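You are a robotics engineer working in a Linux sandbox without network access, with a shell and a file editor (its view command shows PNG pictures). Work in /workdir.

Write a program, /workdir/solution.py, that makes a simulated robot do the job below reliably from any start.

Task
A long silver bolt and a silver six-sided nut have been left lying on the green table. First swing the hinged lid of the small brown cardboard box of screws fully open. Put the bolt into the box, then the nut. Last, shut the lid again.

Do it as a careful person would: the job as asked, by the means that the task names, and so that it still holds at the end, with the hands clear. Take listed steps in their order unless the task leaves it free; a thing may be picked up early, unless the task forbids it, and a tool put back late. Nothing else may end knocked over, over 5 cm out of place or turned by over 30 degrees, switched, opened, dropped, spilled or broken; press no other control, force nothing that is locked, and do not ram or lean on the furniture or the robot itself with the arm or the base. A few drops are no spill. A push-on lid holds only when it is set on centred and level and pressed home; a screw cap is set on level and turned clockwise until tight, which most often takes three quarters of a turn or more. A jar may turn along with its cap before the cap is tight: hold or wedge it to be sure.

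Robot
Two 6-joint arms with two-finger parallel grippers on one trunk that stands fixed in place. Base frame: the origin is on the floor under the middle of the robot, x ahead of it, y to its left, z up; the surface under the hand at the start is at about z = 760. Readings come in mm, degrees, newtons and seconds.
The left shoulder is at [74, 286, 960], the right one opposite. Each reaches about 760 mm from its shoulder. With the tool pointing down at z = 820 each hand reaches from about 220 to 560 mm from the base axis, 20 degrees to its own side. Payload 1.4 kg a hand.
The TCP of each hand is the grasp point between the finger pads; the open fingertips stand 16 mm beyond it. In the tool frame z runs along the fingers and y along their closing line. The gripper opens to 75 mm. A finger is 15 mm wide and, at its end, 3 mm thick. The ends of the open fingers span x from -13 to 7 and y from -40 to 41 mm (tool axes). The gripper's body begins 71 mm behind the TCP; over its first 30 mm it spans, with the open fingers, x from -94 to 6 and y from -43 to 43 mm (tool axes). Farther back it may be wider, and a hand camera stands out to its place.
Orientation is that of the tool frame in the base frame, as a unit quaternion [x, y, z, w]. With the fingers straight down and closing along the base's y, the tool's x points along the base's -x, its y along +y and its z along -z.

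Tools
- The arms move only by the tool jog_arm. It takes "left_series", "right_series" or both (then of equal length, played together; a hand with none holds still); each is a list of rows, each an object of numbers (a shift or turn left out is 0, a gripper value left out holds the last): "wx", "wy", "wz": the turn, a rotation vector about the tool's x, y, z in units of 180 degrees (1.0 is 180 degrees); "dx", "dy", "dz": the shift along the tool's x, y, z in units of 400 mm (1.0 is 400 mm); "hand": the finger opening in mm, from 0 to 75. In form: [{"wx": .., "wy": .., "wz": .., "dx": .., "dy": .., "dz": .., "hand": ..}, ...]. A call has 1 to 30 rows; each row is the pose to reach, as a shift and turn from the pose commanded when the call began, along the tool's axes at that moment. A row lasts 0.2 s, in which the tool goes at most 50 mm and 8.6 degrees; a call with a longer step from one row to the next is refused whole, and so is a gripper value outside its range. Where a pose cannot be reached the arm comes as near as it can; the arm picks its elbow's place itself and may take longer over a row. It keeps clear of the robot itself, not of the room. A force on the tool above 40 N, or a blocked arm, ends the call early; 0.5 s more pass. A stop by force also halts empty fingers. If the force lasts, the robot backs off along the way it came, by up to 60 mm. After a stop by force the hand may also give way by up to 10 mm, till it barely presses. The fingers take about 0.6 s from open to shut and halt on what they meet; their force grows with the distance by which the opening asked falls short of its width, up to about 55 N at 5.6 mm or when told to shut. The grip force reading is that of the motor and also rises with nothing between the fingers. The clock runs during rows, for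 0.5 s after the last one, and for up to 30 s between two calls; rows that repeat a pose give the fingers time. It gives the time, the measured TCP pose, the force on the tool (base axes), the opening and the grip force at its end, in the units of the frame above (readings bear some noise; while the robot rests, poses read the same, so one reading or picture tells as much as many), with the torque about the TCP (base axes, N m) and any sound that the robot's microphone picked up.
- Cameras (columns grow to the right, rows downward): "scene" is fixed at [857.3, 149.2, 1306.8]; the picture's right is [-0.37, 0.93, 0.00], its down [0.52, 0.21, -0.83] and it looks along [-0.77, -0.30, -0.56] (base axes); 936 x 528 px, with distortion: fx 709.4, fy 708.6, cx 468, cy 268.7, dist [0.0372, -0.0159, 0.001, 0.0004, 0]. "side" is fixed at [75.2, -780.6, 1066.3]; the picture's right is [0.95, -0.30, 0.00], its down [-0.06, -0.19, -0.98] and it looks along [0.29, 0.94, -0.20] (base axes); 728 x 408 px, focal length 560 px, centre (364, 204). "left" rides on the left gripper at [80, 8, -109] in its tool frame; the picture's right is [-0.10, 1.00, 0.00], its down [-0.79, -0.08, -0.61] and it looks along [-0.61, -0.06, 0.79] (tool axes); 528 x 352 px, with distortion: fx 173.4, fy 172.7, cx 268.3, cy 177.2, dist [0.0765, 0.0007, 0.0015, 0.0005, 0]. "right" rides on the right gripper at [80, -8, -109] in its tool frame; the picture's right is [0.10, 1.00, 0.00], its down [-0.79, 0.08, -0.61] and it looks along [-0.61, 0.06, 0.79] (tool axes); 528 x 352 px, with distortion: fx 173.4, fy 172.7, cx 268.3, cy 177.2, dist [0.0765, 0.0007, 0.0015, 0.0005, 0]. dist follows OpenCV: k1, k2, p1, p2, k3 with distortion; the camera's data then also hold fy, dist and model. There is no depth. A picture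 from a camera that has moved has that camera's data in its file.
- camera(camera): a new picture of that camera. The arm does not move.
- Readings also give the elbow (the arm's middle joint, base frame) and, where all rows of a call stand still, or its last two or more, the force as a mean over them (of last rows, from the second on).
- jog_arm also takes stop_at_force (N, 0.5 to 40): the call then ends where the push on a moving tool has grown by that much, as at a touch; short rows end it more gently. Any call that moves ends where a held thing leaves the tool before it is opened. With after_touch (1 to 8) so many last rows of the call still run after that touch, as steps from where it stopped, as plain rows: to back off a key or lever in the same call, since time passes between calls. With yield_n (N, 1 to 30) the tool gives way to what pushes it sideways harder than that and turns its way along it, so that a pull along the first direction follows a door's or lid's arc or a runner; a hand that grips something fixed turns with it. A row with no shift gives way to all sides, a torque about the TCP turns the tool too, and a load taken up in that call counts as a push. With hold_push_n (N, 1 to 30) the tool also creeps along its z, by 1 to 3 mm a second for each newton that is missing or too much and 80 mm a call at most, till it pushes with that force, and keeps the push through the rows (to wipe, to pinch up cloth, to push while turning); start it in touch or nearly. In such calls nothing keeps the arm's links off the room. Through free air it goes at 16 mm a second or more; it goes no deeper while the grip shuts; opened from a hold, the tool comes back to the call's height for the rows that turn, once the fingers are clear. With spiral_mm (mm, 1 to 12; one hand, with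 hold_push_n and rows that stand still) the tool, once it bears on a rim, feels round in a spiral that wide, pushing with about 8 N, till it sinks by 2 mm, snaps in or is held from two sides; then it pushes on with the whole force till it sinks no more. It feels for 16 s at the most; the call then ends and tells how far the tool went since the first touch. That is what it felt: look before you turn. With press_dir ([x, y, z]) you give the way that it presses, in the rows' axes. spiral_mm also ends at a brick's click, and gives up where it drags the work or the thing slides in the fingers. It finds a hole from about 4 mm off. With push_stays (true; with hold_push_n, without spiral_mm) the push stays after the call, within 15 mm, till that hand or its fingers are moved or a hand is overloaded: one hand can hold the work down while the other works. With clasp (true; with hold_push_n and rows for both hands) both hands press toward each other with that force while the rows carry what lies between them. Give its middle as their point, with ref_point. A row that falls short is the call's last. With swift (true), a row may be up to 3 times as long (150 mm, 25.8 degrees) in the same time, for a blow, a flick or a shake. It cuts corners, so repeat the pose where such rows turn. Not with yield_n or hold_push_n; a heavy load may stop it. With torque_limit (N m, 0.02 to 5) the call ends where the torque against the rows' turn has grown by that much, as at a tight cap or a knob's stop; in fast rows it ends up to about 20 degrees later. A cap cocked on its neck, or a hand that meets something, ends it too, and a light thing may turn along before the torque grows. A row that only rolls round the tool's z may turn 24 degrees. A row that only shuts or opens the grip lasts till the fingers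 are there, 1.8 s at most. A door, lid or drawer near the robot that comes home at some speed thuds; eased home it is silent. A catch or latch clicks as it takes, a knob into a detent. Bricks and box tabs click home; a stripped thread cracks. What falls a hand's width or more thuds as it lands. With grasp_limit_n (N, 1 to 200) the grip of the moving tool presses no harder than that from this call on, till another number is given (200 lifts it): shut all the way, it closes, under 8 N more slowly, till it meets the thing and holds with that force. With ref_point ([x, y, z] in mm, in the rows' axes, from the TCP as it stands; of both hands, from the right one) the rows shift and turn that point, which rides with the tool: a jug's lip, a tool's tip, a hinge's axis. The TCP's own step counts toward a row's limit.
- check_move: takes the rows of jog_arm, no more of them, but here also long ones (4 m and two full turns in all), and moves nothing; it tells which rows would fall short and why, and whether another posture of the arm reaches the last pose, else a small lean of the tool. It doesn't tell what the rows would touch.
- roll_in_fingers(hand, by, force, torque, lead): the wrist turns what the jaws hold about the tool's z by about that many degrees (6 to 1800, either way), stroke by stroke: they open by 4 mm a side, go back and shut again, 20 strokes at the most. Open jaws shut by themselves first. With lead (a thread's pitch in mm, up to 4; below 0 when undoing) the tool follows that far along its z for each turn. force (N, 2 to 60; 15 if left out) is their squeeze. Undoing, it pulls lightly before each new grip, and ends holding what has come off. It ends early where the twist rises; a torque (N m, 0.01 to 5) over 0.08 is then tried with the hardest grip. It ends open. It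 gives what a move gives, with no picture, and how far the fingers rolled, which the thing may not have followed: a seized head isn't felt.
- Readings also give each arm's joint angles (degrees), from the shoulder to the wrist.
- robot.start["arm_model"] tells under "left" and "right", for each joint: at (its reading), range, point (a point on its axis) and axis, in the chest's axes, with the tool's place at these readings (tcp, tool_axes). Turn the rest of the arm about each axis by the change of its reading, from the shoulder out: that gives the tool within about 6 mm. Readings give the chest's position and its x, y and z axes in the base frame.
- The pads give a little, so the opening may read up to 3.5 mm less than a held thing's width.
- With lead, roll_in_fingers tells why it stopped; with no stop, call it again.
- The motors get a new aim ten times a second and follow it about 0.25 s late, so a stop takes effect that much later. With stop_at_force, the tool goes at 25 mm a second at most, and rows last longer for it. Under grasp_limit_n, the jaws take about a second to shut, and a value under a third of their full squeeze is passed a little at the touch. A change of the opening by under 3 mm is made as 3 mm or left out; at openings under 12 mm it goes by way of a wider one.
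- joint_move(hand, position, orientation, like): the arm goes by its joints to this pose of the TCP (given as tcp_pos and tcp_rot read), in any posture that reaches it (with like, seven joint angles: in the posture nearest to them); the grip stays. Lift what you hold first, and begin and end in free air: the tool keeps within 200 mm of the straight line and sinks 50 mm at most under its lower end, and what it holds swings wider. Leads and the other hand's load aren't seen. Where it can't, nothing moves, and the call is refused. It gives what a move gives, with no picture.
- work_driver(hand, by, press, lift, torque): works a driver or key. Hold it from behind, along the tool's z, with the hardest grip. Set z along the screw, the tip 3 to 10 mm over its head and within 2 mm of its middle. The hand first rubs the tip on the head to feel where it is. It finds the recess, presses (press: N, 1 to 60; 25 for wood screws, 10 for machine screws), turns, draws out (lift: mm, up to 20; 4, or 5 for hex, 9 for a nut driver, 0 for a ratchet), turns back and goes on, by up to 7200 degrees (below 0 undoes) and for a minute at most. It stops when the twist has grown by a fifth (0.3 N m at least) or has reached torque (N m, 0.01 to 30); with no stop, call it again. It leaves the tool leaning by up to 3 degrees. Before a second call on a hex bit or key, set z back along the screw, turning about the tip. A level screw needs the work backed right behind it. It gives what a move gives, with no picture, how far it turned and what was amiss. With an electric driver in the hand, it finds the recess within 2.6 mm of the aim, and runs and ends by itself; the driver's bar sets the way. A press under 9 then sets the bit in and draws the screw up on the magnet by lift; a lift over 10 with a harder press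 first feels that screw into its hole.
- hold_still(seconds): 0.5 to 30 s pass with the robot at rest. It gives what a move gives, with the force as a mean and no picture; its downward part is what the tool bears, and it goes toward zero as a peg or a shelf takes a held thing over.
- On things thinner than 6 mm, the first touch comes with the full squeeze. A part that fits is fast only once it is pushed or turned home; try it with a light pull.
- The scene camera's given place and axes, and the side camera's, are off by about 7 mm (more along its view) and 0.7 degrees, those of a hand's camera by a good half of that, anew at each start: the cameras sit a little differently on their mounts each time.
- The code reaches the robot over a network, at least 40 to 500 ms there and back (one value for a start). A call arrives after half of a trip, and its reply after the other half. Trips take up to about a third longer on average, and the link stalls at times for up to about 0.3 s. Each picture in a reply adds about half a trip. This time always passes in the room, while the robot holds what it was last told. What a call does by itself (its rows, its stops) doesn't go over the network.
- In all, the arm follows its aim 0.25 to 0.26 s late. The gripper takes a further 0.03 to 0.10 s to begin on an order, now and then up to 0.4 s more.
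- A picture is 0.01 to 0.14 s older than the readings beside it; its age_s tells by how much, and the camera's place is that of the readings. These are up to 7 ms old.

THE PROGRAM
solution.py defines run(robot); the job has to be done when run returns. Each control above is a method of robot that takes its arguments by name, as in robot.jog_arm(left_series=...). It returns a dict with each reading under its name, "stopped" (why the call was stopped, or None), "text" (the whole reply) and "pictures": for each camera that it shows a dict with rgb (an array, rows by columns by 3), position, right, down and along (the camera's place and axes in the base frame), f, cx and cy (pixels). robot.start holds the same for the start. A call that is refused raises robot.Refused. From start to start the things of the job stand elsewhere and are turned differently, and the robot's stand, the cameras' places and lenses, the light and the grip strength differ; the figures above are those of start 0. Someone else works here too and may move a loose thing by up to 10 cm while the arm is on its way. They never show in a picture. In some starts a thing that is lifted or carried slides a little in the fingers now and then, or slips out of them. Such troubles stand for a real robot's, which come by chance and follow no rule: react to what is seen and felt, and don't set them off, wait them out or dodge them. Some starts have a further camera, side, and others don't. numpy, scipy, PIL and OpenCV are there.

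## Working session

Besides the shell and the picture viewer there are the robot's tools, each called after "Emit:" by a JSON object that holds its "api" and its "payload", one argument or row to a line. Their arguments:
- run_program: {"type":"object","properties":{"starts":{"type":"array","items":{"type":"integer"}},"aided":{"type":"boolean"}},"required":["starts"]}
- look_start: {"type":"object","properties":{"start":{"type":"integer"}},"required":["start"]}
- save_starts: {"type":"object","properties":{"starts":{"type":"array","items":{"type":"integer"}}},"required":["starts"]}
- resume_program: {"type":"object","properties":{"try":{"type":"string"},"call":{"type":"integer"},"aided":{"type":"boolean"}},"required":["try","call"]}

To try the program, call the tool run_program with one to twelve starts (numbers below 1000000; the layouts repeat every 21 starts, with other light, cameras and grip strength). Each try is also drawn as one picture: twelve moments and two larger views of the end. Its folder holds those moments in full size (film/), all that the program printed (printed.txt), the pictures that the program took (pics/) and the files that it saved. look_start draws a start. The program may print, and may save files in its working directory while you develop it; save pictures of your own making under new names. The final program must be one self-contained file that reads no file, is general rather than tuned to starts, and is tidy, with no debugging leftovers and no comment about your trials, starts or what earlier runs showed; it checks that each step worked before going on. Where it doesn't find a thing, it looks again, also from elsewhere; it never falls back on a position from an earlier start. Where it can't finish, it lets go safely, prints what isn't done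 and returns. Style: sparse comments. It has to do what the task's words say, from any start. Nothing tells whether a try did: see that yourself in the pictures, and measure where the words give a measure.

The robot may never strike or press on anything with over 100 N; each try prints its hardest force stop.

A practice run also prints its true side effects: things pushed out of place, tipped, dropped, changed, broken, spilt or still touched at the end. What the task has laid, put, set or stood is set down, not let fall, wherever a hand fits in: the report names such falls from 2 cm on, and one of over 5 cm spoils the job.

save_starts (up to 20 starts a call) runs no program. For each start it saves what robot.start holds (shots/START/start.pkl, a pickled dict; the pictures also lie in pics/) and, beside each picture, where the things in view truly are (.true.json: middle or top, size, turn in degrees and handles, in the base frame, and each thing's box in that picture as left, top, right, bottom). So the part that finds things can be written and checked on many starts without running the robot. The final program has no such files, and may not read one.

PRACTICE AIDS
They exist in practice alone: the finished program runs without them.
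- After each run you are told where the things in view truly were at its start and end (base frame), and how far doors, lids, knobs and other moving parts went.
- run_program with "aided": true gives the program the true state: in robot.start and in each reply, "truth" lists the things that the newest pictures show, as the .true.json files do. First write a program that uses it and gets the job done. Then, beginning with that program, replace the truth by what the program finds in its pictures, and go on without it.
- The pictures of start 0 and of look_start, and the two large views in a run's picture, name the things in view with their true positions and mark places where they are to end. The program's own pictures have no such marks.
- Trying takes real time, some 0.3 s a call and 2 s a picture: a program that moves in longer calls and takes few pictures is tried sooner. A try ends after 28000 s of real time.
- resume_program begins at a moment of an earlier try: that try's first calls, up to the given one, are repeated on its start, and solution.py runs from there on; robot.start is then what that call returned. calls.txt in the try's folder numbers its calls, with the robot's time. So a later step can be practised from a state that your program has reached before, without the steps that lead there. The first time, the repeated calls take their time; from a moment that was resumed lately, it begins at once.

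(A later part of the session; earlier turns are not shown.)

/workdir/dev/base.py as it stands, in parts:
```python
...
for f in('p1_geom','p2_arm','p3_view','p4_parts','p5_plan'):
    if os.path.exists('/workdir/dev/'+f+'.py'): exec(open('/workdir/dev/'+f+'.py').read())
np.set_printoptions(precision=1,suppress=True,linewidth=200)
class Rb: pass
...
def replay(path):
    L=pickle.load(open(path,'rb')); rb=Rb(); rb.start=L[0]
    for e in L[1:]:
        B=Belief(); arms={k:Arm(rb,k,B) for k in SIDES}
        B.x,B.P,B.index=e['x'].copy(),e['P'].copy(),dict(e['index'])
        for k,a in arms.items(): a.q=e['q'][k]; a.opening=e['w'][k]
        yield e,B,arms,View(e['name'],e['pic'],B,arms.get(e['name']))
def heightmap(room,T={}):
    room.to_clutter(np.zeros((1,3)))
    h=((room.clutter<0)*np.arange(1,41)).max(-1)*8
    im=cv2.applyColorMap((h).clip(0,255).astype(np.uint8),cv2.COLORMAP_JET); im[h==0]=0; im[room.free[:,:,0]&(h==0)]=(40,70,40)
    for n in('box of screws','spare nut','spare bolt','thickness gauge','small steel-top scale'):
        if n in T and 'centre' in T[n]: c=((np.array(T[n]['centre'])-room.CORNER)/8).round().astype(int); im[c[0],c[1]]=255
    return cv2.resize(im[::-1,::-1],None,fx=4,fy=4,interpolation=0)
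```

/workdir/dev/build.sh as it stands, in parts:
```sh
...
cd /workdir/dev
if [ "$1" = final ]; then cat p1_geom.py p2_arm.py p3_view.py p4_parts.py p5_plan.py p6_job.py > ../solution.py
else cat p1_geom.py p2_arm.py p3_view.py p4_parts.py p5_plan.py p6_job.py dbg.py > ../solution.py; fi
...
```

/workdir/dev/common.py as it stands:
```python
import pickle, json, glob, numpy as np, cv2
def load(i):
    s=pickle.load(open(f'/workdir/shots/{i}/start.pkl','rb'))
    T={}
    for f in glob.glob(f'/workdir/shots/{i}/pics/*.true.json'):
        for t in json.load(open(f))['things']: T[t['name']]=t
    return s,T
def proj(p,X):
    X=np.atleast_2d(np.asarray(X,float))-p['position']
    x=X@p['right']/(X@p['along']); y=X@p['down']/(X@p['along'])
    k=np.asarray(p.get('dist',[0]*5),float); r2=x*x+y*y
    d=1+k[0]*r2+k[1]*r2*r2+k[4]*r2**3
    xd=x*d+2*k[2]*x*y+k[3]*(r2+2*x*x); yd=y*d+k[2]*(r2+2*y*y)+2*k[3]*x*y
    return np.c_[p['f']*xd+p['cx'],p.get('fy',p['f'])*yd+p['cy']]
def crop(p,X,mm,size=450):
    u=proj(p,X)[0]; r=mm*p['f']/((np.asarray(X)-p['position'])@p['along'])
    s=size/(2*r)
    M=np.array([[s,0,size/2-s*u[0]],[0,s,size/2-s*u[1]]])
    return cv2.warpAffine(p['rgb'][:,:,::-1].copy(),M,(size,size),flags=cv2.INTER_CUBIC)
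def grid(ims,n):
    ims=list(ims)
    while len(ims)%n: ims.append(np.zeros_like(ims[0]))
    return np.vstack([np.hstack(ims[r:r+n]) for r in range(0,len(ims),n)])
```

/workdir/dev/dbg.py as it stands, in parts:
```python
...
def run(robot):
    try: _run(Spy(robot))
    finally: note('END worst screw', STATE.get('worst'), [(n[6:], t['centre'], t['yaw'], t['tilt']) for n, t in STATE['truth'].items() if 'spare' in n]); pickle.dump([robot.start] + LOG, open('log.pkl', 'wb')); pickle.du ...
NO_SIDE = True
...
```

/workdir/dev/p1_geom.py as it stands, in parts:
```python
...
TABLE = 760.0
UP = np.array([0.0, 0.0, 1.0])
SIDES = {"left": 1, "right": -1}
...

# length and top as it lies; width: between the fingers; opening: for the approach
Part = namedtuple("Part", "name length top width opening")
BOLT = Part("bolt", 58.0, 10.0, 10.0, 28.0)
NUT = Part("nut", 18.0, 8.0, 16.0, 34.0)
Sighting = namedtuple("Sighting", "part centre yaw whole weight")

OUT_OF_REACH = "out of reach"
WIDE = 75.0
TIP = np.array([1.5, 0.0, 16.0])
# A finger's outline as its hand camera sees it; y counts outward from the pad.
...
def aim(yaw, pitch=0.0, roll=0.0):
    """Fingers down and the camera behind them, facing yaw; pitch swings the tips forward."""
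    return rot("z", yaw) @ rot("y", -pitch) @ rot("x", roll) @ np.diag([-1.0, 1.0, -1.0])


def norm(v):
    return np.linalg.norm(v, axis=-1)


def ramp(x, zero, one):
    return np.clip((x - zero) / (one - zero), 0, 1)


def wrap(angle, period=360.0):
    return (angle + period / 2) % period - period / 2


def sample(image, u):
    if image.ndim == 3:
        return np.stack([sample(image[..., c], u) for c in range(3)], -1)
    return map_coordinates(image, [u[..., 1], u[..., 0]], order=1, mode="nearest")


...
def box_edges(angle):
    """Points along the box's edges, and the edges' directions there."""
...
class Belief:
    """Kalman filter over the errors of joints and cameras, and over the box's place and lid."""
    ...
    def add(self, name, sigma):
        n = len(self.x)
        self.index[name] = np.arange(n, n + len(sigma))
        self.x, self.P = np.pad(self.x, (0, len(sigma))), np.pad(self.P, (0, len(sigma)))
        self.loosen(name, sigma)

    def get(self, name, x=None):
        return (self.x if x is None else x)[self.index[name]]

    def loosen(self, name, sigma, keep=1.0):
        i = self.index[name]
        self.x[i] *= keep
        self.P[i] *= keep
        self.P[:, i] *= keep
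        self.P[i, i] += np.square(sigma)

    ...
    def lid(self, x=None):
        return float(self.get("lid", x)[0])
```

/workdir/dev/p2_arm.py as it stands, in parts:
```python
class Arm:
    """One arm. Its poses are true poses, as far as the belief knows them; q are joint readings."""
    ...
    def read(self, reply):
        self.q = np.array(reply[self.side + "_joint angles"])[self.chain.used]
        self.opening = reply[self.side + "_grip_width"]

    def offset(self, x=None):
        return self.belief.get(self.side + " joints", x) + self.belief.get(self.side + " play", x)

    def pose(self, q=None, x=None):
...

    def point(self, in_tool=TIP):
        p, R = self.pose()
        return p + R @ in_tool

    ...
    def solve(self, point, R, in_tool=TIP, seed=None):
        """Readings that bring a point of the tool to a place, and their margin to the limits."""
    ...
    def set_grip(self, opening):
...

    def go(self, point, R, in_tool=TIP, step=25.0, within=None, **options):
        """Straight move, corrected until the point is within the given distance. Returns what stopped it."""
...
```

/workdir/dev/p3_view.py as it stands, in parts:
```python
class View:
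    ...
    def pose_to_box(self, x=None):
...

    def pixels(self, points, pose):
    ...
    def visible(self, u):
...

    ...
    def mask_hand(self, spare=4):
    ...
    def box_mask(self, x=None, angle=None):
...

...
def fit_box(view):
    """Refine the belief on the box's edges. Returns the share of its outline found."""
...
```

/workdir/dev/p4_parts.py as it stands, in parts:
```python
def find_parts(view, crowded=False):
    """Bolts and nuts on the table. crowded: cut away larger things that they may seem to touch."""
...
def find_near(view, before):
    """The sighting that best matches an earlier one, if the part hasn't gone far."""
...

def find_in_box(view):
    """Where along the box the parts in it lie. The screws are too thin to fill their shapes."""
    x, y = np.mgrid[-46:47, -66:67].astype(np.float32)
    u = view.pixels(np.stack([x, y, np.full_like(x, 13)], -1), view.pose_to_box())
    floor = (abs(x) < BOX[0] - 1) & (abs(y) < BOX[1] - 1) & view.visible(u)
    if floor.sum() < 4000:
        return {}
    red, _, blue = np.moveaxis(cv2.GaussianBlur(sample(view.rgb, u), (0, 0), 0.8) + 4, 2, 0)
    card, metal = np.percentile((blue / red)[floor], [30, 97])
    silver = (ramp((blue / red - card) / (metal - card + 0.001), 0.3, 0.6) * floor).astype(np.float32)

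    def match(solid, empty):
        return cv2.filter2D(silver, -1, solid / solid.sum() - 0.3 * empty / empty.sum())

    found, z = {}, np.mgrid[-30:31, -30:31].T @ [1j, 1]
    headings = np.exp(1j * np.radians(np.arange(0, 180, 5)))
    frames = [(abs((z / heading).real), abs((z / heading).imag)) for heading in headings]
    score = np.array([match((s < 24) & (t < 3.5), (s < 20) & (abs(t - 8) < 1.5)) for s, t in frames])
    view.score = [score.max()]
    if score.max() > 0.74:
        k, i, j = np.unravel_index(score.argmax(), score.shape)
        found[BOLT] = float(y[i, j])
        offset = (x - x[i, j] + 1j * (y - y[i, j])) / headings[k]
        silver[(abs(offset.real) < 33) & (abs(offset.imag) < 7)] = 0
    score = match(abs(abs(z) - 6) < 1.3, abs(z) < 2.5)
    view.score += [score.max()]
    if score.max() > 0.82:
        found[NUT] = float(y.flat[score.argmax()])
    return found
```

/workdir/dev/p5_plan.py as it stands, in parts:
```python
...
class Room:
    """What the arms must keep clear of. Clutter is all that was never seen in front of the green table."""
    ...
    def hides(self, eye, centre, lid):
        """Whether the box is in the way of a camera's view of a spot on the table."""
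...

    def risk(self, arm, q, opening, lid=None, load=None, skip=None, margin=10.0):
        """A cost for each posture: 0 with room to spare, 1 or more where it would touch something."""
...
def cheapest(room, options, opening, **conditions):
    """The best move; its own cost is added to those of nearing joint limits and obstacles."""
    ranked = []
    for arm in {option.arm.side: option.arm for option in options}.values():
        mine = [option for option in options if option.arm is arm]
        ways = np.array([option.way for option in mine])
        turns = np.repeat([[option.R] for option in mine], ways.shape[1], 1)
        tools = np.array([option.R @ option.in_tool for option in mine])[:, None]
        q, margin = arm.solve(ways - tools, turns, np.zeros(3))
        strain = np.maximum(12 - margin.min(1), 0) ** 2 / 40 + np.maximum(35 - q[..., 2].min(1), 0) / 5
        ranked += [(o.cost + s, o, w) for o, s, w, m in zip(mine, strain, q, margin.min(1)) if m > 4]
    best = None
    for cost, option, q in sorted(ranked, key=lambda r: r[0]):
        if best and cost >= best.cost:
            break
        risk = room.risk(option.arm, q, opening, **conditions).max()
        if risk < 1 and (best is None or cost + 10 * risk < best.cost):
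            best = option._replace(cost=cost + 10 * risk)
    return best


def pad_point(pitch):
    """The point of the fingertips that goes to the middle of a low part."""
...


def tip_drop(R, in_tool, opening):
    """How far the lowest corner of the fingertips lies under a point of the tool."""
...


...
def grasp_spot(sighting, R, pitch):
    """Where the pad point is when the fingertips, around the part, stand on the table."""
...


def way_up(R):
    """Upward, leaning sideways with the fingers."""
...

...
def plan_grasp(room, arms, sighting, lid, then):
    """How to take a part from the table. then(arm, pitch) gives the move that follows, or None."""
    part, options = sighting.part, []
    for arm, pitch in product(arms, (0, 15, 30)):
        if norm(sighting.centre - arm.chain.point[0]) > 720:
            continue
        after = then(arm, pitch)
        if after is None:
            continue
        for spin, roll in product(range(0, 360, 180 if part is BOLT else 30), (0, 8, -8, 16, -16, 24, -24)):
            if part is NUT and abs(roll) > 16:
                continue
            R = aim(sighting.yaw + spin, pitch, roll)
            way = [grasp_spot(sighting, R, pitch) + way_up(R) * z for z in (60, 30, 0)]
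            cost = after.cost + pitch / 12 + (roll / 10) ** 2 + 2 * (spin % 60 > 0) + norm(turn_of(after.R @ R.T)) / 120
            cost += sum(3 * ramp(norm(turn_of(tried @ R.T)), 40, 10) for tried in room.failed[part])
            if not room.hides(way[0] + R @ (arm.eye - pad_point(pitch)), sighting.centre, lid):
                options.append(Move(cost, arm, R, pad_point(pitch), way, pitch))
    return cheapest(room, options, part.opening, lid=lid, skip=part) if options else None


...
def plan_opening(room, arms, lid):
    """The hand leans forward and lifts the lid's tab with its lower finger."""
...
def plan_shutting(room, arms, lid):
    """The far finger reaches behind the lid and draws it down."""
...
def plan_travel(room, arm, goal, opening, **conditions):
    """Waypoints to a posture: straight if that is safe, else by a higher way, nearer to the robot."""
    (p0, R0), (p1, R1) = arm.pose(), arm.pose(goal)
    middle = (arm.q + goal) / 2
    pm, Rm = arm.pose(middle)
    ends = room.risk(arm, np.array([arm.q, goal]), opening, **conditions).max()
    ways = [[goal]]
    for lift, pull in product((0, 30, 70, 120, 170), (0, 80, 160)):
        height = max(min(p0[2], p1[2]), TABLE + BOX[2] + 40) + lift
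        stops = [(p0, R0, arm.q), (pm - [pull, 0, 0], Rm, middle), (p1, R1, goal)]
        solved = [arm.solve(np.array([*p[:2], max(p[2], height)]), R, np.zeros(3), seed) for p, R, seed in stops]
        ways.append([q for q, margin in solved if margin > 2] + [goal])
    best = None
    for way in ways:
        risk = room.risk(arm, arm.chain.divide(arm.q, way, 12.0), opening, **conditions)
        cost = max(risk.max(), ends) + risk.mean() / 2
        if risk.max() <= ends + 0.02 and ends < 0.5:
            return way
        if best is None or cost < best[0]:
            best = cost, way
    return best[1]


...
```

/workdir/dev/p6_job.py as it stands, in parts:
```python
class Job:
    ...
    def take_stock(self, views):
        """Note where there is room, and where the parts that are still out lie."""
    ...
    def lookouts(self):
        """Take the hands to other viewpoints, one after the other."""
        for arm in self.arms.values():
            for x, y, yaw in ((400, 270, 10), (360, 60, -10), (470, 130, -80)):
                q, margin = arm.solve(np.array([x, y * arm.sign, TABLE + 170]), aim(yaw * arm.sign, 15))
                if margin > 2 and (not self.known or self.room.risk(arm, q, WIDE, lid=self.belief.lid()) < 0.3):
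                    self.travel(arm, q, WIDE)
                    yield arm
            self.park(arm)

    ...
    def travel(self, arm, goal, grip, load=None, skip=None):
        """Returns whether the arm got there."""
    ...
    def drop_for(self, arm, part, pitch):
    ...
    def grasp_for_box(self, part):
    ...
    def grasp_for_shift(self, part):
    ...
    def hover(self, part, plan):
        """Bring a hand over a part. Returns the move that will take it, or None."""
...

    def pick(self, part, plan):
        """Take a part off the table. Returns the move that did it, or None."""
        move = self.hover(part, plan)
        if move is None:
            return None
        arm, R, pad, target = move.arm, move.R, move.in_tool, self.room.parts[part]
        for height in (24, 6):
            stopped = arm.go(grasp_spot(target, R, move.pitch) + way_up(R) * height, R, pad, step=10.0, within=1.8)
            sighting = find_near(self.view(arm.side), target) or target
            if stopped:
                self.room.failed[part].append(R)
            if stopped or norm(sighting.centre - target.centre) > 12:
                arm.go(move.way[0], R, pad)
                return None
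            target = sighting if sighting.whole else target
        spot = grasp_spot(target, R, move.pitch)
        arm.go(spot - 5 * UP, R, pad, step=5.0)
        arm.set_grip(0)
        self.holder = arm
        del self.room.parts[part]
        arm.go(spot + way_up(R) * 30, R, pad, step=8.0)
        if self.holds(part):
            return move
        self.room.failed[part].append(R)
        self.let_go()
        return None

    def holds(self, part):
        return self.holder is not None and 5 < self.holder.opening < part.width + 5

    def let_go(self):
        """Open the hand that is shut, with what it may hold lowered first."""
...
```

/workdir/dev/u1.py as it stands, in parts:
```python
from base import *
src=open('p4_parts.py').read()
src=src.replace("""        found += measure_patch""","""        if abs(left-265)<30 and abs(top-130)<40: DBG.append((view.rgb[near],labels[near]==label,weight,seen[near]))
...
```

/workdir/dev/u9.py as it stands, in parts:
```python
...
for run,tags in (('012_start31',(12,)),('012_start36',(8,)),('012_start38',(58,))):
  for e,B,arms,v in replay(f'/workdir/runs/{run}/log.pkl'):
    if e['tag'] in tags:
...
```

View /tmp/a.png

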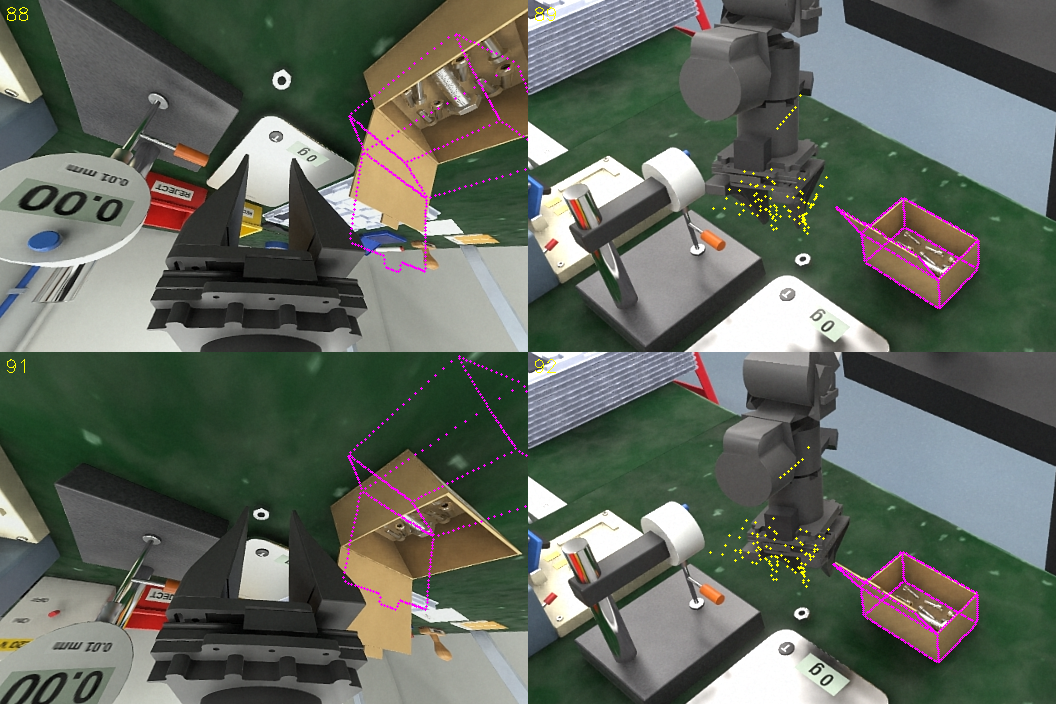

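```bash
cd /workdir/dev; cat > /tmp/w5.py <<'E'
import sys; sys.path.insert(0,'/workdir/dev')
from base import *
from scipy.optimize import minimize
run=sys.argv[1]; tags=[int(a) for a in sys.argv[2:]]
ims=[]
for e,B,arms,v in replay(f'/workdir/runs/{run}/log.pkl'):
    if e['tag'] in tags:
        a=v.arm; i=B.index[a.side+' play']; x0=B.x.copy(); tip0=a.point(); off0=a.offset()
        gain=(1.4*v.brown-0.4-0.6*v.green)*(1-v.hidden)
        def sc(d):
            B.x=x0.copy(); B.x[i]+=d
            return -(gain*v.box_mask()).sum()
        best=min((sc(np.array([0,a2,a3,a4,0,0.])),a2,a3,a4) for a2 in range(-12,13,3) for a3 in range(-24,25,4) for a4 in range(-24,25,4))
        B.x=x0.copy(); B.x[i]+=[0,*best[1:],0,0]; B.loosen(a.side+' play',[1,4,4,4,2,2])
        g=fit_box(v); g=fit_box(v)
        print(e['tag'],'q',a.q,'off0',off0,'->',a.offset(),'g %.2f'%g,'tip',tip0,'->',a.point(),[s.centre[:2] for s in find_parts(v)])
        im=np.ascontiguousarray(e['pic']['rgb'][:,:,::-1]); pts,_=box_edges(B.lid())
        for u in v.pixels(pts,v.pose_to_box()): cv2.circle(im,tuple(int(x) for x in u),1,(255,0,255),-1)
        ims.append(im)
cv2.imwrite('/tmp/a.png',grid(ims,3 if len(ims)>4 else 2))
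E
python /tmp/w5.py 016_start137 59 86 88 91 129 132 135 151 154
```

```text
59 q [ 18.2  42.4  82.8  43.1  95.  107.4] off0 [ 1.2 -1.1  0.6 -3.1 -0.5 -0.8] -> [  1.7  -5.3   9.4 -10.2   0.8  -0.1] g 0.93 tip [ 532.1 -103.1  821.5] -> [ 521.  -106.8  818.8] [array([ 551., -103.])]
86 q [ 4.  12.6 97.9 60.2 94.5 16. ] off0 [ 1.2 -1.4  1.5 -3.9 -0.7 -0.9] -> [ 2.  -3.8  3.9 -4.7  0.6  0.4] g 0.99 tip [ 395.9 -269.6  929. ] -> [ 389.1 -269.   931.1] [array([ 561. , -102.5])]
88 q [20.1 73.9 21.2 74.1 88.1 -9.8] off0 [ 1.2 -1.4  1.5 -3.8 -0.7 -0.8] -> [  2.2   3.2 -14.3   1.    1.1   0.5] g 0.96 tip [ 564.9 -103.   817. ] -> [583.6 -90.5 848.2] [array([564.3, -99.1])]
91 q [20.  68.5 35.5 67.1 88.  -6.9] off0 [ 1.5 -3.8  1.5 -5.4  0.2  0.5] -> [  1.6 -11.5  22.6 -15.2  -0.    0.2] g 0.90 tip [ 563.1 -101.6  823.5] -> [ 526.5 -113.8  794.3] [array([ 555.2, -105.7])]
129 q [18.9 59.3 50.  60.9 99.3 59. ] off0 [ 1.5 -3.1  2.4 -4.2 -0.1 -0.1] -> [ 1.2  2.1 -4.3  2.6 -0.3 -0.4] g 0.96 tip [ 557.3 -105.6  827.5] -> [ 547.5 -110.7  811. ] [array([ 554.4, -102.2])]
132 q [17.5 71.1 30.1 70.1 95.7 47.1] off0 [ 1.5 -3.1  2.4 -4.2 -0.1 -0.1] -> [ 1.9 -7.   9.  -9.   1.1 -0.2] g 0.82 tip [ 572.5 -107.8  814.1] -> [ 575.1 -106.4  820.2] [array([ 557.1, -103.9])]
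135 q [17.3 57.4 55.2 53.8 94.6 45.1] off0 [ 1.7 -3.3  2.4 -4.6  0.3 -0.4] -> [  1.8  -9.3  21.2 -14.9   0.7  -0.5] g 0.96 tip [ 563.6 -109.7  825.7] -> [ 522.6 -124.3  789.3] []
151 q [14.9 68.7 34.4 77.3 87.8 76.6] off0 [ 1.6 -3.2  2.6 -4.3  0.1 -0.1] -> [ 1.4  1.1 -5.6  2.4  0.8  2.2] g 0.96 tip [ 546.1 -103.1  820.8] -> [ 543.2 -107.4  818.5] [array([ 545.5, -104. ])]
154 q [15.2 61.9 47.5 64.5 86.8 75.3] off0 [ 1.4 -2.8  2.6 -5.2  0.5  0.2] -> [ 1.1  7.8 -9.6  8.4 -0.2  0.2] g 0.81 tip [559.5 -96.3 820.2] -> [ 529.7 -105.7  781.1] []
```

```bash
cd /workdir/dev; cat > /tmp/w6.py <<'E'
import sys,glob; sys.path.insert(0,'/workdir/dev')
from base import *
rows=[]
for path in sorted(glob.glob('/workdir/runs/01[456]_start*/log.pkl')):
    L=pickle.load(open(path,'rb')); rb=Rb(); rb.start=L[0]; L=L[1:]
    C=pickle.load(open(path.replace('log.pkl','calls.pkl'),'rb'))
    B=Belief(); arms={k:Arm(rb,k,B) for k in SIDES}
    for n,e in enumerate(L):
        if e['name'] in SIDES and n+2<len(L) and L[n+1]['name']=='scene' and L[n+1]['tag']==e['tag']+1:
            a=arms[e['name']]; a.q=e['q'][a.side]
            B.index=e['index']; p0=a.pose(x=e['x'])[0]
            f=L[n+2]; B.index=f['index']; p1=a.pose(x=f['x'])[0]
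            q3=[c[2][a.side+'_joint angles'][3] for c in C[:e['tag']] if c[0]=='jog_arm' and a.side+'_series' in c[1]]
            rows.append((a.q[2],q3[-2] if len(q3)>1 else 99,norm(p1-p0),path.split('/')[-2][2:],e['tag']))
for lo,hi in((0,35),(35,45),(45,55),(55,65),(65,80),(80,100),(100,180)):
    r=[x[2] for x in rows if lo<=x[0]<hi]
    if r: print(lo,hi,len(r),'median %.1f 90%% %.1f max %.1f'%(np.median(r),np.percentile(r,90),max(r)))
for x in sorted(rows,key=lambda x:x[0])[:32]: print('%.0f(%.0f) %.1f %s#%d'%x,end=' | ')
print(); 
for x in sorted(rows,key=lambda x:-x[2])[:12]: print('%.0f(%.0f) %.1f %s#%d'%x,end=' | ')
E
python /tmp/w6.py
```

```text
0 35 5 median 5.9 90% 21.1 max 26.1
35 45 21 median 1.5 90% 12.9 max 14.0
45 55 23 median 2.3 90% 10.3 max 14.0
55 65 21 median 1.4 90% 5.7 max 7.6
65 80 18 median 2.0 90% 5.4 max 16.5
80 100 60 median 1.5 90% 4.7 max 11.2
100 180 145 median 1.6 90% 5.3 max 16.2
21(98) 26.1 6_start137#88 | 28(34) 13.6 6_start137#176 | 30(50) 3.8 6_start137#132 | 34(45) 1.9 6_start137#173 | 34(99) 5.9 6_start137#151 | 36(21) 13.4 6_start137#91 | 36(86) 0.7 6_start134#93 | 36(86) 1.7 5_start113#86 | 39(105) 2.4 4_start22#71 | 39(126) 1.1 6_start117#148 | 39(127) 0.7 5_start121#99 | 39(92) 1.5 4_start23#73 | 39(127) 0.0 6_start142#90 | 40(74) 2.4 5_start116#101 | 40(73) 7.1 5_start111#18 | 40(127) 0.9 6_start117#242 | 41(47) 14.0 5_start116#48 | 41(92) 1.5 5_start108#46 | 41(127) 1.0 5_start119#90 | 42(127) 12.9 4_start6#8 | 43(127) 0.7 5_start123#98 | 43(102) 2.2 5_start112#42 | 43(126) 10.8 6_start132#7 | 45(128) 1.1 5_start114#99 | 45(96) 5.7 6_start137#202 | 45(98) 0.0 6_start137#170 | 46(127) 0.7 5_start113#102 | 46(105) 11.6 5_start110#74 | 46(126) 2.0 5_start121#34 | 47(86) 3.4 6_start137#242 | 48(34) 3.7 6_start137#154 | 49(127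) 0.6 4_start39#89 | 
21(98) 26.1 6_start137#88 | 73(128) 16.5 5_start111#15 | 115(127) 16.2 4_start39#8 | 55(127) 14.0 4_start6#113 | 41(47) 14.0 5_start116#48 | 28(34) 13.6 6_start137#176 | 36(21) 13.4 6_start137#91 | 110(128) 13.2 5_start116#8 | 107(107) 13.0 6_start137#13 | 42(127) 12.9 4_start6#8 | 46(105) 11.6 5_start110#74 | 82(127) 11.2 5_start113#76 | 
```

```bash
cd /workdir/dev; cat > /tmp/w7.py <<'E'
import sys,glob,pickle,re,numpy as np
for d in sorted(glob.glob('/workdir/runs/01[56]_start*')):
    C=pickle.load(open(d+'/calls.pkl','rb')); T=open(d+'/trace.txt').read().split('\n')
    out=[]
    for i,l in enumerate(T):
        if '- set_grip 0 =' in l:
            n=int(re.search(r'#(\d+)',l).group(1)); side=[k for k in C[n-1][1] if 'series' in k][0][:-7]
            prev=[x for x in T[i-3:i] if ' go ' in x][-1]
            err=re.search(r'err \[(.*?)\]',prev).group(1).split()
            f=[C[k][2][side+'_contact_force'][2] for k in (n-4,n-2,n-1,n) if C[k][0]=='jog_arm']
            out.append('e%s f%s w%s'%(','.join('%.0f'%float(x) for x in err),'/'.join('%.0f'%x for x in f),l.split()[-1][:4]))
    print(d[-3:],' | '.join(out))
E
python /tmp/w7.py
```

```text
108 e0,-1,4 f1/4/4/-2 w8.4 | e-0,0,3 f-2/5/4/-2 w15.4
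110 e1,1,4 f3/8/5/-3 w8.4 | e0,0,3 f2/3/4/-1 w15.5
111 e2,0,3 f-1/1/0/-2 w8.5 | e1,-0,3 f2/4/4/-2 w8.5 | e1,0,3 f-2/2/3/-2 w15.2
112 e1,-1,5 f2/4/4/-3 w8.5 | e1,2,4 f1/8/8/-3 w15.3
113 e-1,0,5 f2/7/3/1 w6.5 | e-1,1,8 f0/8/4/-2 w8.3 | e1,-1,6 f1/4/5/-2 w15.1
114 e2,-0,3 f-3/5/4/-2 w8.2 | e-1,0,4 f3/4/4/-3 w15.4
116 e1,1,0 f2/1/2/-4 w8.2 | e-5,-0,8 f2/6/6/-2 w0.0 | e4,2,8 f-2/4/3/-3 w15.2
117 e-0,0,7 f1/6/3/-2 w0.0 | e-2,1,7 f3/7/3/-2 w15.4
119 e0,-0,6 f-2/7/6/-2 w8.4 | e-0,0,6 f2/5/6/-3 w15.4
121 e1,1,2 f-2/4/2/-3 w8.4 | e-1,1,5 f2/5/4/-4 w15.2
123 e0,0,3 f3/4/4/-3 w8.4 | e2,0,7 f-1/6/5/-2 w15.4
125 e-2,-1,4 f2/6/5/-3 w8.4 | e0,-0,3 f0/6/5/-2 w15.2
117 e-3,-2,5 f-2/5/4/-1 w0.0 | e3,2,5 f1/4/3/-2 w15.6 | e-4,2,2 f2/4/3/-0 w15.1 | e0,1,6 f-2/7/5/-4 w8.2 | e-0,1,5 f-1/8/8/-2 w17.8 | e6,2,4 f2/6/4/-0 w15.1
132 e3,3,6 f0/1/2/-2 w8.4 | e-0,-1,3 f2/6/6/-3 w8.4 | e-0,0,2 f2/4/5/-2 w15.2
134 e-2,-0,6 f-1/7/4/-2 w0.0 | e3,-1,9 f1/6/4/-3 w8.3 | e-1,0,7 f2/5/5/-4 w15.4
137 e-0,1,1 f2/2/2/-3 w8.4 | e2,2,5 f-2/4/3/-2 w0.0 | e0,-1,8 f2/5/4/-0 w15.4 | e-2,-2,12 f1/10/1/-2 w21.6
138 e2,0,9 f2/9/5/-2 w8.3 | e-1,0,4 f2/5/3/-2 w0.0 | e1,2,7 f2/6/6/-2 w0.0 | e-1,1,6 f2/5/4/-2 w17.7 | e-1,-0,4 f-2/8/7/-3 w8.3 | e-1,2,4 f2/6/4/-1 w0.0
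142 e2,0,5 f-0/6/5/-3 w8.5 | e0,1,5 f2/5/5/-3 w15.4
```

```bash
cd /workdir/dev; cp p*.py bak/; python - <<'E'
s=open('p1_geom.py').read()
s=s.replace('''# length and top as it lies; width: between the fingers; opening: for the approach
Part = namedtuple("Part", "name length top width opening")
BOLT = Part("bolt", 58.0, 10.0, 10.0, 28.0)
NUT = Part("nut", 18.0, 8.0, 16.0, 34.0)
''','''# length and top as it lies; width: between the fingers; opening: for the approach; slack: how well to centre it
Part = namedtuple("Part", "name length top width opening slack")
BOLT = Part("bolt", 58.0, 10.0, 10.0, 28.0, 5.0)
NUT = Part("nut", 18.0, 8.0, 16.0, 34.0, 2.2)
''')
s=s.replace('''WIDE = 75.0
''','''LEAST_BEND = 34.0  # a straighter elbow is too near its singularity
WIDE = 75.0
''')
open('p1_geom.py','w').write(s)

s=open('p5_plan.py').read()
s=s.replace('''        strain = np.maximum(12 - margin.min(1), 0) ** 2 / 40 + np.maximum(35 - q[..., 2].min(1), 0) / 5
        ranked += [(o.cost + s, o, w) for o, s, w, m in zip(mine, strain, q, margin.min(1)) if m > 4]
''','''        margin, bend = margin.min(1), q[..., 2].min(1) - LEAST_BEND
        strain = np.maximum(12 - margin, 0) ** 2 / 40 + np.maximum(16 - bend, 0) ** 2 / 60
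        ranked += [(o.cost + s, o, w) for o, s, w, good in zip(mine, strain, q, (margin > 4) & (bend > 0)) if good]
''')
s=s.replace("ways.append([q for q, margin in solved if margin > 2] + [goal])","ways.append([q for q, margin in solved if margin > 2 and q[2] > LEAST_BEND] + [goal])")
s=s.replace('''            cost += sum(3 * ramp(''','''            cost += (pitch / 20) ** 2 * (part is NUT)
            cost += sum(3 * ramp(''')
open('p5_plan.py','w').write(s)

s=open('p4_parts.py').read()
s=s.replace('''def find_in_box(view):''','''def is_gone(view, sighting):
    """Whether the picture shows bare table where the part lay."""
    u = view.pixels(sighting.centre + np.mgrid[-10:11:2, -10:11:2, 4:5].reshape(3, -1).T, view.pose())
    shown = view.visible(u)
    return shown.mean() > 0.5 and sample(view.green, u)[shown].mean() > 0.95


def find_in_box(view):''')
open('p4_parts.py','w').write(s)

s=open('p6_job.py').read()
a=s.index('    def pick(self, part, plan):'); b=s.index('    def holds(self')
s=s[:a]+'''    def descend(self, part, move):
        """Lower the fingers around the part, keeping it in view. Returns where it lies, or None."""
        arm, R, target = move.arm, move.R, self.room.parts[part]
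        for height in (24, 6):
            if arm.go(grasp_spot(target, R, move.pitch) + way_up(R) * height, R, move.in_tool, step=10.0, within=1.8):
                self.room.failed[part].append(R)
                return None
            view = self.view(arm.side)
            sighting = find_near(view, target)
            if norm(sighting.centre - target.centre) > 12 if sighting else is_gone(view, target):
                return None
            target = sighting if sighting and sighting.whole else target
        return target

    def touch_down(self, move, target):
        """Stand the fingertips on the table, with the part in their middle."""
        arm, R, pad = move.arm, move.R, move.in_tool
        goal = grasp_spot(target, R, move.pitch)
        for attempt in range(3):
            if attempt:
                arm.go(goal + way_up(R) * 6, R, pad, step=5.0, within=1.8)
            arm.go(goal - 5 * UP, R, pad, step=5.0)
            view = self.view(arm.side)
            view.mask_hand(spare=2)
            sighting = find_near(view, target)
            if not sighting or not sighting.whole:
                return
            # The touch tells the table's height, and so how far along its line of sight the part lies.
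            rise = np.clip(arm.point(pad)[2] - tip_drop(R, pad, arm.opening) - TABLE, -6, 6)
            sight = view.pose()[0] - sighting.centre
            miss = (grasp_spot(sighting, R, move.pitch) + sight * rise / sight[2] - arm.point(pad)) * [1, 1, 0]
            if norm(miss @ R * [1, 0.5, 1]) < target.part.slack or norm(miss) > 12:
                return
            goal = goal + miss

    def pick(self, part, plan):
        """Take a part off the table. Returns the move that did it, or None."""
        move = self.hover(part, plan)
        if move is None:
            return None
        arm, R, pad = move.arm, move.R, move.in_tool
        target = self.descend(part, move)
        if target is None:
            arm.go(move.way[0], R, pad)
            return None
        self.touch_down(move, target)
        spot = arm.point(pad)
        # A leaning hand has to sink as its fingers close, or the upper one passes over the part.
        arm.go(spot - 3 * UP, R, pad, step=3.0, grip=part.width + 7)
        arm.set_grip(0)
        self.holder = arm
        del self.room.parts[part]
        arm.go(spot + way_up(R) * 30, R, pad, step=8.0)
        if self.holds(part):
            return move
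        self.room.failed[part].append(R)
        self.let_go()
        return None

'''+s[b:]
s=s.replace('''            for x, y, yaw in ((400, 270, 10), (360, 60, -10), (470, 130, -80)):
                q, margin = arm.solve(np.array([x, y * arm.sign, TABLE + 170]), aim(yaw * arm.sign, 15))
                if margin > 2 and (not self.known or self.room.risk(arm, q, WIDE, lid=self.belief.lid()) < 0.3):
                    self.travel(arm, q, WIDE)
                    yield arm
''','''            for x, y, yaw, pitch in LOOKOUTS:
                for height in (170, 220):
                    q, margin = arm.solve(np.array([x, y * arm.sign, TABLE + height]), aim(yaw * arm.sign, pitch))
                    if margin > 2 and (not self.known or self.room.risk(arm, q, WIDE, lid=self.belief.lid()) < 0.3):
                        self.travel(arm, q, WIDE)
                        yield arm
                        break
''')
open('p6_job.py','w').write(s)
s=open('p1_geom.py').read()
s=s.replace('''OUT_OF_REACH =''','''# Viewpoints for the left hand, mirrored for the right: x, y, yaw, pitch
LOOKOUTS = ((400, 270, 10, 15), (330, 190, 0, 0), (360, 60, -10, 15), (450, 130, -80, 15))
OUT_OF_REACH =''')
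open('p1_geom.py','w').write(s)
E
cat > /tmp/w8.py <<'E'
import sys,glob; sys.path.insert(0,'/workdir/dev')
from base import *
exec(open('/workdir/dev/p6_job.py').read())
done=set()
def br(m):
    if m is None: return 'NONE'
    q=m.arm.solve(np.array(m.way),np.array([m.R]*len(m.way)),m.in_tool)[0]
    return '%.1f %s y%.0f p%d r%.0f e%.0f'%(m.cost,m.arm.side[0],np.degrees(np.arctan2(-m.R[1,0],-m.R[0,0])),m.pitch,np.degrees(np.arcsin(m.R[2,1])),q[:,2].min())
for path in sorted(glob.glob('/workdir/runs/01[1-5]_start*/log.pkl'))[::-1]:
    n=int(path.split('start')[1].split('/')[0])
    if n%21 in done: continue
    done.add(n%21)
    it=replay(path); ev=[next(it) for _ in range(9)]
    e,B,arms,_=ev[-1]
    j=Job.__new__(Job); j.belief,j.arms,j.room,j.inside,j.sightings,j.empty=B,arms,Room(B),{},[],[]
    for x in ev[:8]: x[3].belief=B; x[3].arm=arms.get(x[3].name)
    j.take_stock([x[3] for x in ev[:8]])
    out=['L%d box %.0f'%(n%21,B.get('box')[0]),'open '+br(plan_opening(j.room,arms.values(),0)),'shut '+br(plan_shutting(j.room,arms.values(),115))]
    for part in(BOLT,NUT):
        if part not in j.room.parts: out.append('unseen'); continue
        g=j.grasp_for_box(part)
        out.append(part.name+' '+(br(g)+' drop '+br(j.drop_for(g.arm,part,g.pitch)) if g else 'SHIFT '+br(j.grasp_for_shift(part))))
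        j.room.parts.pop(part); j.inside[part]=15
    print(' | '.join(out),flush=True)
E
python /tmp/w8.py
```

```text
L20 box 430 | open 1.6 r y90 p0 r-55 e103 | shut 3.0 r y95 p15 r-18 e78 | bolt 2.7 l y-33 p15 r0 e94 drop 1.0 l y-90 p15 r0 e54 | nut 1.0 r y85 p0 r0 e131 drop 1.0 r y90 p0 r0 e71
L18 box 425 | open -0.0 r y91 p0 r-55 e94 | shut 1.5 r y91 p30 r0 e49 | bolt 1.3 l y-58 p0 r0 e106 drop 1.0 l y-89 p0 r0 e50 | nut 2.9 r y-66 p0 r8 e100 drop 1.0 r y91 p0 r0 e59
L16 box 470 | open -0.5 r y90 p0 r-55 e95 | shut 3.1 r y90 p0 r-18 e43 | bolt 3.1 l y-62 p15 r0 e85 drop 1.6 l y-90 p15 r8 e49 | nut 1.0 r y89 p0 r0 e106 drop 1.0 r y90 p0 r0 e55
L14 box 427 | open -0.0 r y90 p0 r-55 e91 | shut 2.3 l y-90 p45 r0 e69 | bolt 2.4 l y5 p0 r-8 e108 drop 1.0 l y-90 p0 r0 e51 | nut 1.3 r y129 p0 r0 e105 drop 1.0 r y90 p0 r0 e57
L12 box 377 | open 5.2 r y75 p0 r-55 e97 | shut 3.5 l y-95 p15 r18 e68 | bolt 12.6 l y30 p30 r-21 e128 drop 1.3 l y-90 p30 r0 e92 | nut SHIFT 7.6 r y-79 p0 r16 e113
L11 box 471 | open 1.2 r y90 p0 r-65 e93 | shut 3.0 l y-96 p30 r10 e50 | bolt 4.5 l y36 p15 r-8 e98 drop 1.0 l y-90 p15 r0 e51 | nut 5.9 r y-91 p0 r16 e84 drop 1.3 r y90 p0 r-8 e51
L9 box 420 | open 1.3 r y90 p0 r-55 e94 | shut 2.8 l y-90 p0 r18 e44 | bolt 10.4 l y24 p30 r-21 e121 drop 1.3 l y-90 p30 r0 e89 | nut 1.1 r y78 p0 r0 e97 drop 1.0 r y90 p0 r0 e61
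L8 box 423 | open 2.1 l y-90 p0 r55 e104 | shut 2.2 l y-90 p0 r18 e64 | bolt 8.8 l y-119 p0 r24 e117 drop 1.0 l y-90 p0 r0 e69 | nut 1.4 r y88 p0 r0 e82 drop 1.3 r y90 p0 r-8 e51
L7 box 425 | open 2.6 r y75 p0 r-65 e98 | shut 3.2 l y-94 p15 r18 e51 | bolt 1.8 l y-110 p0 r0 e98 drop 1.7 l y-90 p0 r8 e45 | nut 1.2 r y67 p0 r0 e124 drop 1.0 r y90 p0 r0 e73
L6 box 420 | open -0.0 l y-90 p0 r55 e94 | shut 2.1 r y93 p15 r-10 e51 | bolt SHIFT 13.8 r y110 p15 r-8 e35 | nut 1.8 r y68 p0 r-8 e98 drop 1.0 r y90 p0 r0 e58
L5 box 430 | open 1.6 l y-90 p0 r55 e103 | shut 2.3 l y-90 p0 r18 e62 | bolt 4.1 l y-55 p30 r0 e119 drop 1.3 l y-90 p30 r0 e94 | nut 1.6 r y66 p0 r0 e102 drop 1.4 r y90 p0 r-8 e48
L3 box 425 | open 2.6 r y75 p0 r-65 e99 | shut 3.2 r y90 p0 r-18 e65 | bolt 2.9 l y-15 p15 r0 e111 drop 1.0 l y-90 p15 r0 e55 | nut 1.1 r y108 p0 r0 e99 drop 1.0 r y90 p0 r0 e73
L2 box 479 | open 0.9 l y-90 p0 r65 e103 | shut 3.8 l y-95 p15 r18 e60 | bolt 1.7 l y-43 p0 r0 e103 drop 1.3 l y-90 p0 r8 e62 | nut 2.8 r y107 p0 r0 e92 drop 2.6 r y90 p0 r-8 e45
L1 box 415 | open -0.4 l y-89 p0 r55 e105 | shut 2.0 l y-89 p0 r10 e50 | bolt 6.2 l y-123 p0 r16 e120 drop 1.0 l y-89 p0 r0 e71 | nut 1.4 r y87 p0 r0 e101 drop 1.3 r y91 p0 r-8 e56
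L0 box 416 | open 1.6 r y90 p0 r-55 e105 | shut 2.5 r y90 p0 r-18 e65 | bolt 1.4 l y-96 p0 r0 e95 drop 1.3 l y-90 p0 r8 e50 | nut 1.0 r y94 p0 r0 e128 drop 1.0 r y90 p0 r0 e74
L17 box 427 | open 2.5 r y75 p0 r-55 e88 | shut 3.1 r y90 p0 r-18 e62 | bolt 2.5 l y2 p0 r0 e85 drop 1.6 l y-90 p0 r8 e46 | nut 1.1 r y71 p0 r0 e110 drop 1.0 r y90 p0 r0 e71
L15 box 424 | open -0.5 r y90 p0 r-55 e104 | shut 2.5 r y93 p15 r-10 e65 | bolt 1.9 l y-139 p0 r0 e110 drop 1.5 l y-90 p0 r8 e47 | nut 1.1 r y80 p0 r0 e110 drop 1.0 r y90 p0 r0 e72
L13 box 424 | open -0.2 l y-90 p0 r55 e104 | shut 2.3 l y-90 p0 r18 e64 | bolt 2.2 l y-25 p0 r8 e99 drop 1.0 l y-90 p0 r0 e69 | nut 3.0 r y121 p0 r-8 e91 drop 1.3 r y90 p0 r-8 e52
L10 box 429 | open 0.5 l y-90 p0 r55 e91 | shut 2.8 r y96 p30 r-10 e70 | bolt 1.7 l y-10 p0 r0 e105 drop 1.0 l y-90 p0 r0 e49 | nut 1.0 r y86 p0 r0 e110 drop 1.0 r y90 p0 r0 e57
L19 box 425 | open 3.1 l y-75 p0 r65 e84 | shut 4.9 l y-100 p30 r18 e84 | bolt 1.8 l y2 p0 r0 e110 drop 1.0 l y-90 p0 r0 e53 | nut 2.2 r y-58 p0 r0 e93 drop 1.0 r y90 p0 r0 e57
```

```bash
cd /workdir/dev; cat > /tmp/w9.py <<'E'
import sys,glob; sys.path.insert(0,'/workdir/dev')
from base import *
exec(open('/workdir/dev/p6_job.py').read())
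it=replay('/workdir/runs/015_start111/log.pkl'); ev=[next(it) for _ in range(9)]
e,B,arms,_=ev[-1]
j=Job.__new__(Job); j.belief,j.arms,j.room,j.inside,j.sightings,j.empty=B,arms,Room(B),{},[],[]
for x in ev[:8]: x[3].belief=B; x[3].arm=arms.get(x[3].name)
j.take_stock([x[3] for x in ev[:8]])
s=j.room.parts[BOLT]; print(s,B.get('box'))
for arm in arms.values():
  for spin in (0,180):
    for pitch in (0,15,30):
        o=[]
        for roll in (-16,-8,0,8,16):
            R=aim(s.yaw+spin,pitch,roll); way=np.array([grasp_spot(s,R,pitch)+way_up(R)*z for z in(60,30,0)])
            q,m=arm.solve(way,np.array([R]*3),pad_point(pitch))
            o.append('m%.0f e%.0f r%.1f/%.1f h%d'%(m.min(),q[:,2].min(),j.room.risk(arm,q,28,lid=0,skip=BOLT).max(),j.room.risk(arm,q,28,skip=BOLT).max(),j.room.hides(way[0]+R@(arm.eye-pad_point(pitch)),s.centre,0)))
        print(arm.side[0],round(wrap(s.yaw+spin)),pitch,' | '.join(o))
cv2.imwrite('/tmp/a.png',np.vstack([heightmap(j.room,ev[-1][0]['truth'])[:, :528] if 0 else cv2.resize(heightmap(j.room,ev[-1][0]['truth']),(936,414),interpolation=0),ev[4][0]['pic']['rgb'][:,:,::-1]]))
E
python /tmp/w9.py
```

```text
Sighting(part=Part(name='bolt', length=58.0, top=10.0, width=10.0, opening=28.0, slack=5.0), centre=array([503.,  45., 760.]), yaw=np.float64(109.94917821531762), whole=np.True_, weight=np.float64(2.923966672191666)) [420.3   2.7  -0.1]
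l 110 0 m-27 e85 r1.5/0.2 h0 | m-24 e74 r3.5/3.5 h0 | m-22 e60 r9.7/9.7 h0 | m-19 e37 r9.1/9.1 h0 | m-99 e23 r7.8/7.8 h0
l 110 15 m-29 e63 r1.5/1.4 h0 | m-28 e46 r6.6/6.6 h0 | m-99 e7 r12.6/12.6 h0 | m-99 e30 r12.6/12.6 h0 | m-99 e30 r10.9/10.9 h0
l 110 30 m-99 e10 r2.4/2.4 h0 | m-99 e30 r2.9/2.9 h0 | m-99 e30 r4.5/4.5 h0 | m-99 e30 r6.6/6.6 h0 | m-99 e30 r8.6/8.6 h0
l -70 0 m-99 e30 r12.6/12.6 h0 | m-99 e30 r12.6/12.6 h0 | m-99 e23 r12.6/12.6 h0 | m16 e33 r10.2/10.2 h0 | m31 e54 r3.2/3.2 h0
l -70 15 m-99 e30 r12.6/12.6 h0 | m8 e14 r12.6/12.6 h0 | m31 e51 r12.6/12.6 h0 | m44 e67 r5.6/5.6 h0 | m54 e78 r1.5/0.9 h0
l -70 30 m20 e33 r6.7/6.7 h0 | m41 e60 r7.5/7.5 h0 | m55 e76 r6.4/6.4 h0 | m66 e87 r2.0/2.0 h0 | m74 e95 r1.6/0.1 h0
r 110 0 m35 e48 r1.5/0.0 h0 | m-99 e27 r1.5/0.0 h0 | m-99 e29 r1.6/0.0 h0 | m-99 e29 r1.6/0.0 h0 | m-99 e29 r1.6/0.0 h0
r 110 15 m46 e62 r1.5/0.0 h0 | m23 e35 r0.7/0.7 h0 | m-99 e29 r1.6/0.4 h0 | m-99 e29 r1.6/0.1 h0 | m-99 e29 r1.6/0.0 h0
r 110 30 m52 e71 r1.1/0.1 h0 | m35 e50 r1.0/1.0 h0 | m-99 e7 r4.4/4.4 h0 | m-99 e29 r2.4/2.4 h0 | m-99 e29 r1.6/1.4 h0
r -70 0 m-99 e29 r1.6/0.9 h0 | m-99 e29 r1.6/1.1 h0 | m-99 e29 r1.6/1.6 h0 | m13 e41 r1.2/1.2 h0 | m13 e65 r1.5/0.1 h0
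r -70 15 m-99 e29 r1.6/0.0 h0 | m-99 e29 r1.6/0.0 h0 | m-99 e29 r1.6/0.0 h0 | m-99 e7 r1.0/1.0 h0 | m12 e54 r1.5/0.1 h0
r -70 30 m-99 e29 r1.6/0.0 h0 | m-99 e29 r1.6/0.0 h0 | m-99 e29 r1.6/0.0 h0 | m-99 e29 r1.6/0.0 h0 | m9 e34 r1.6/0.1 h0
```

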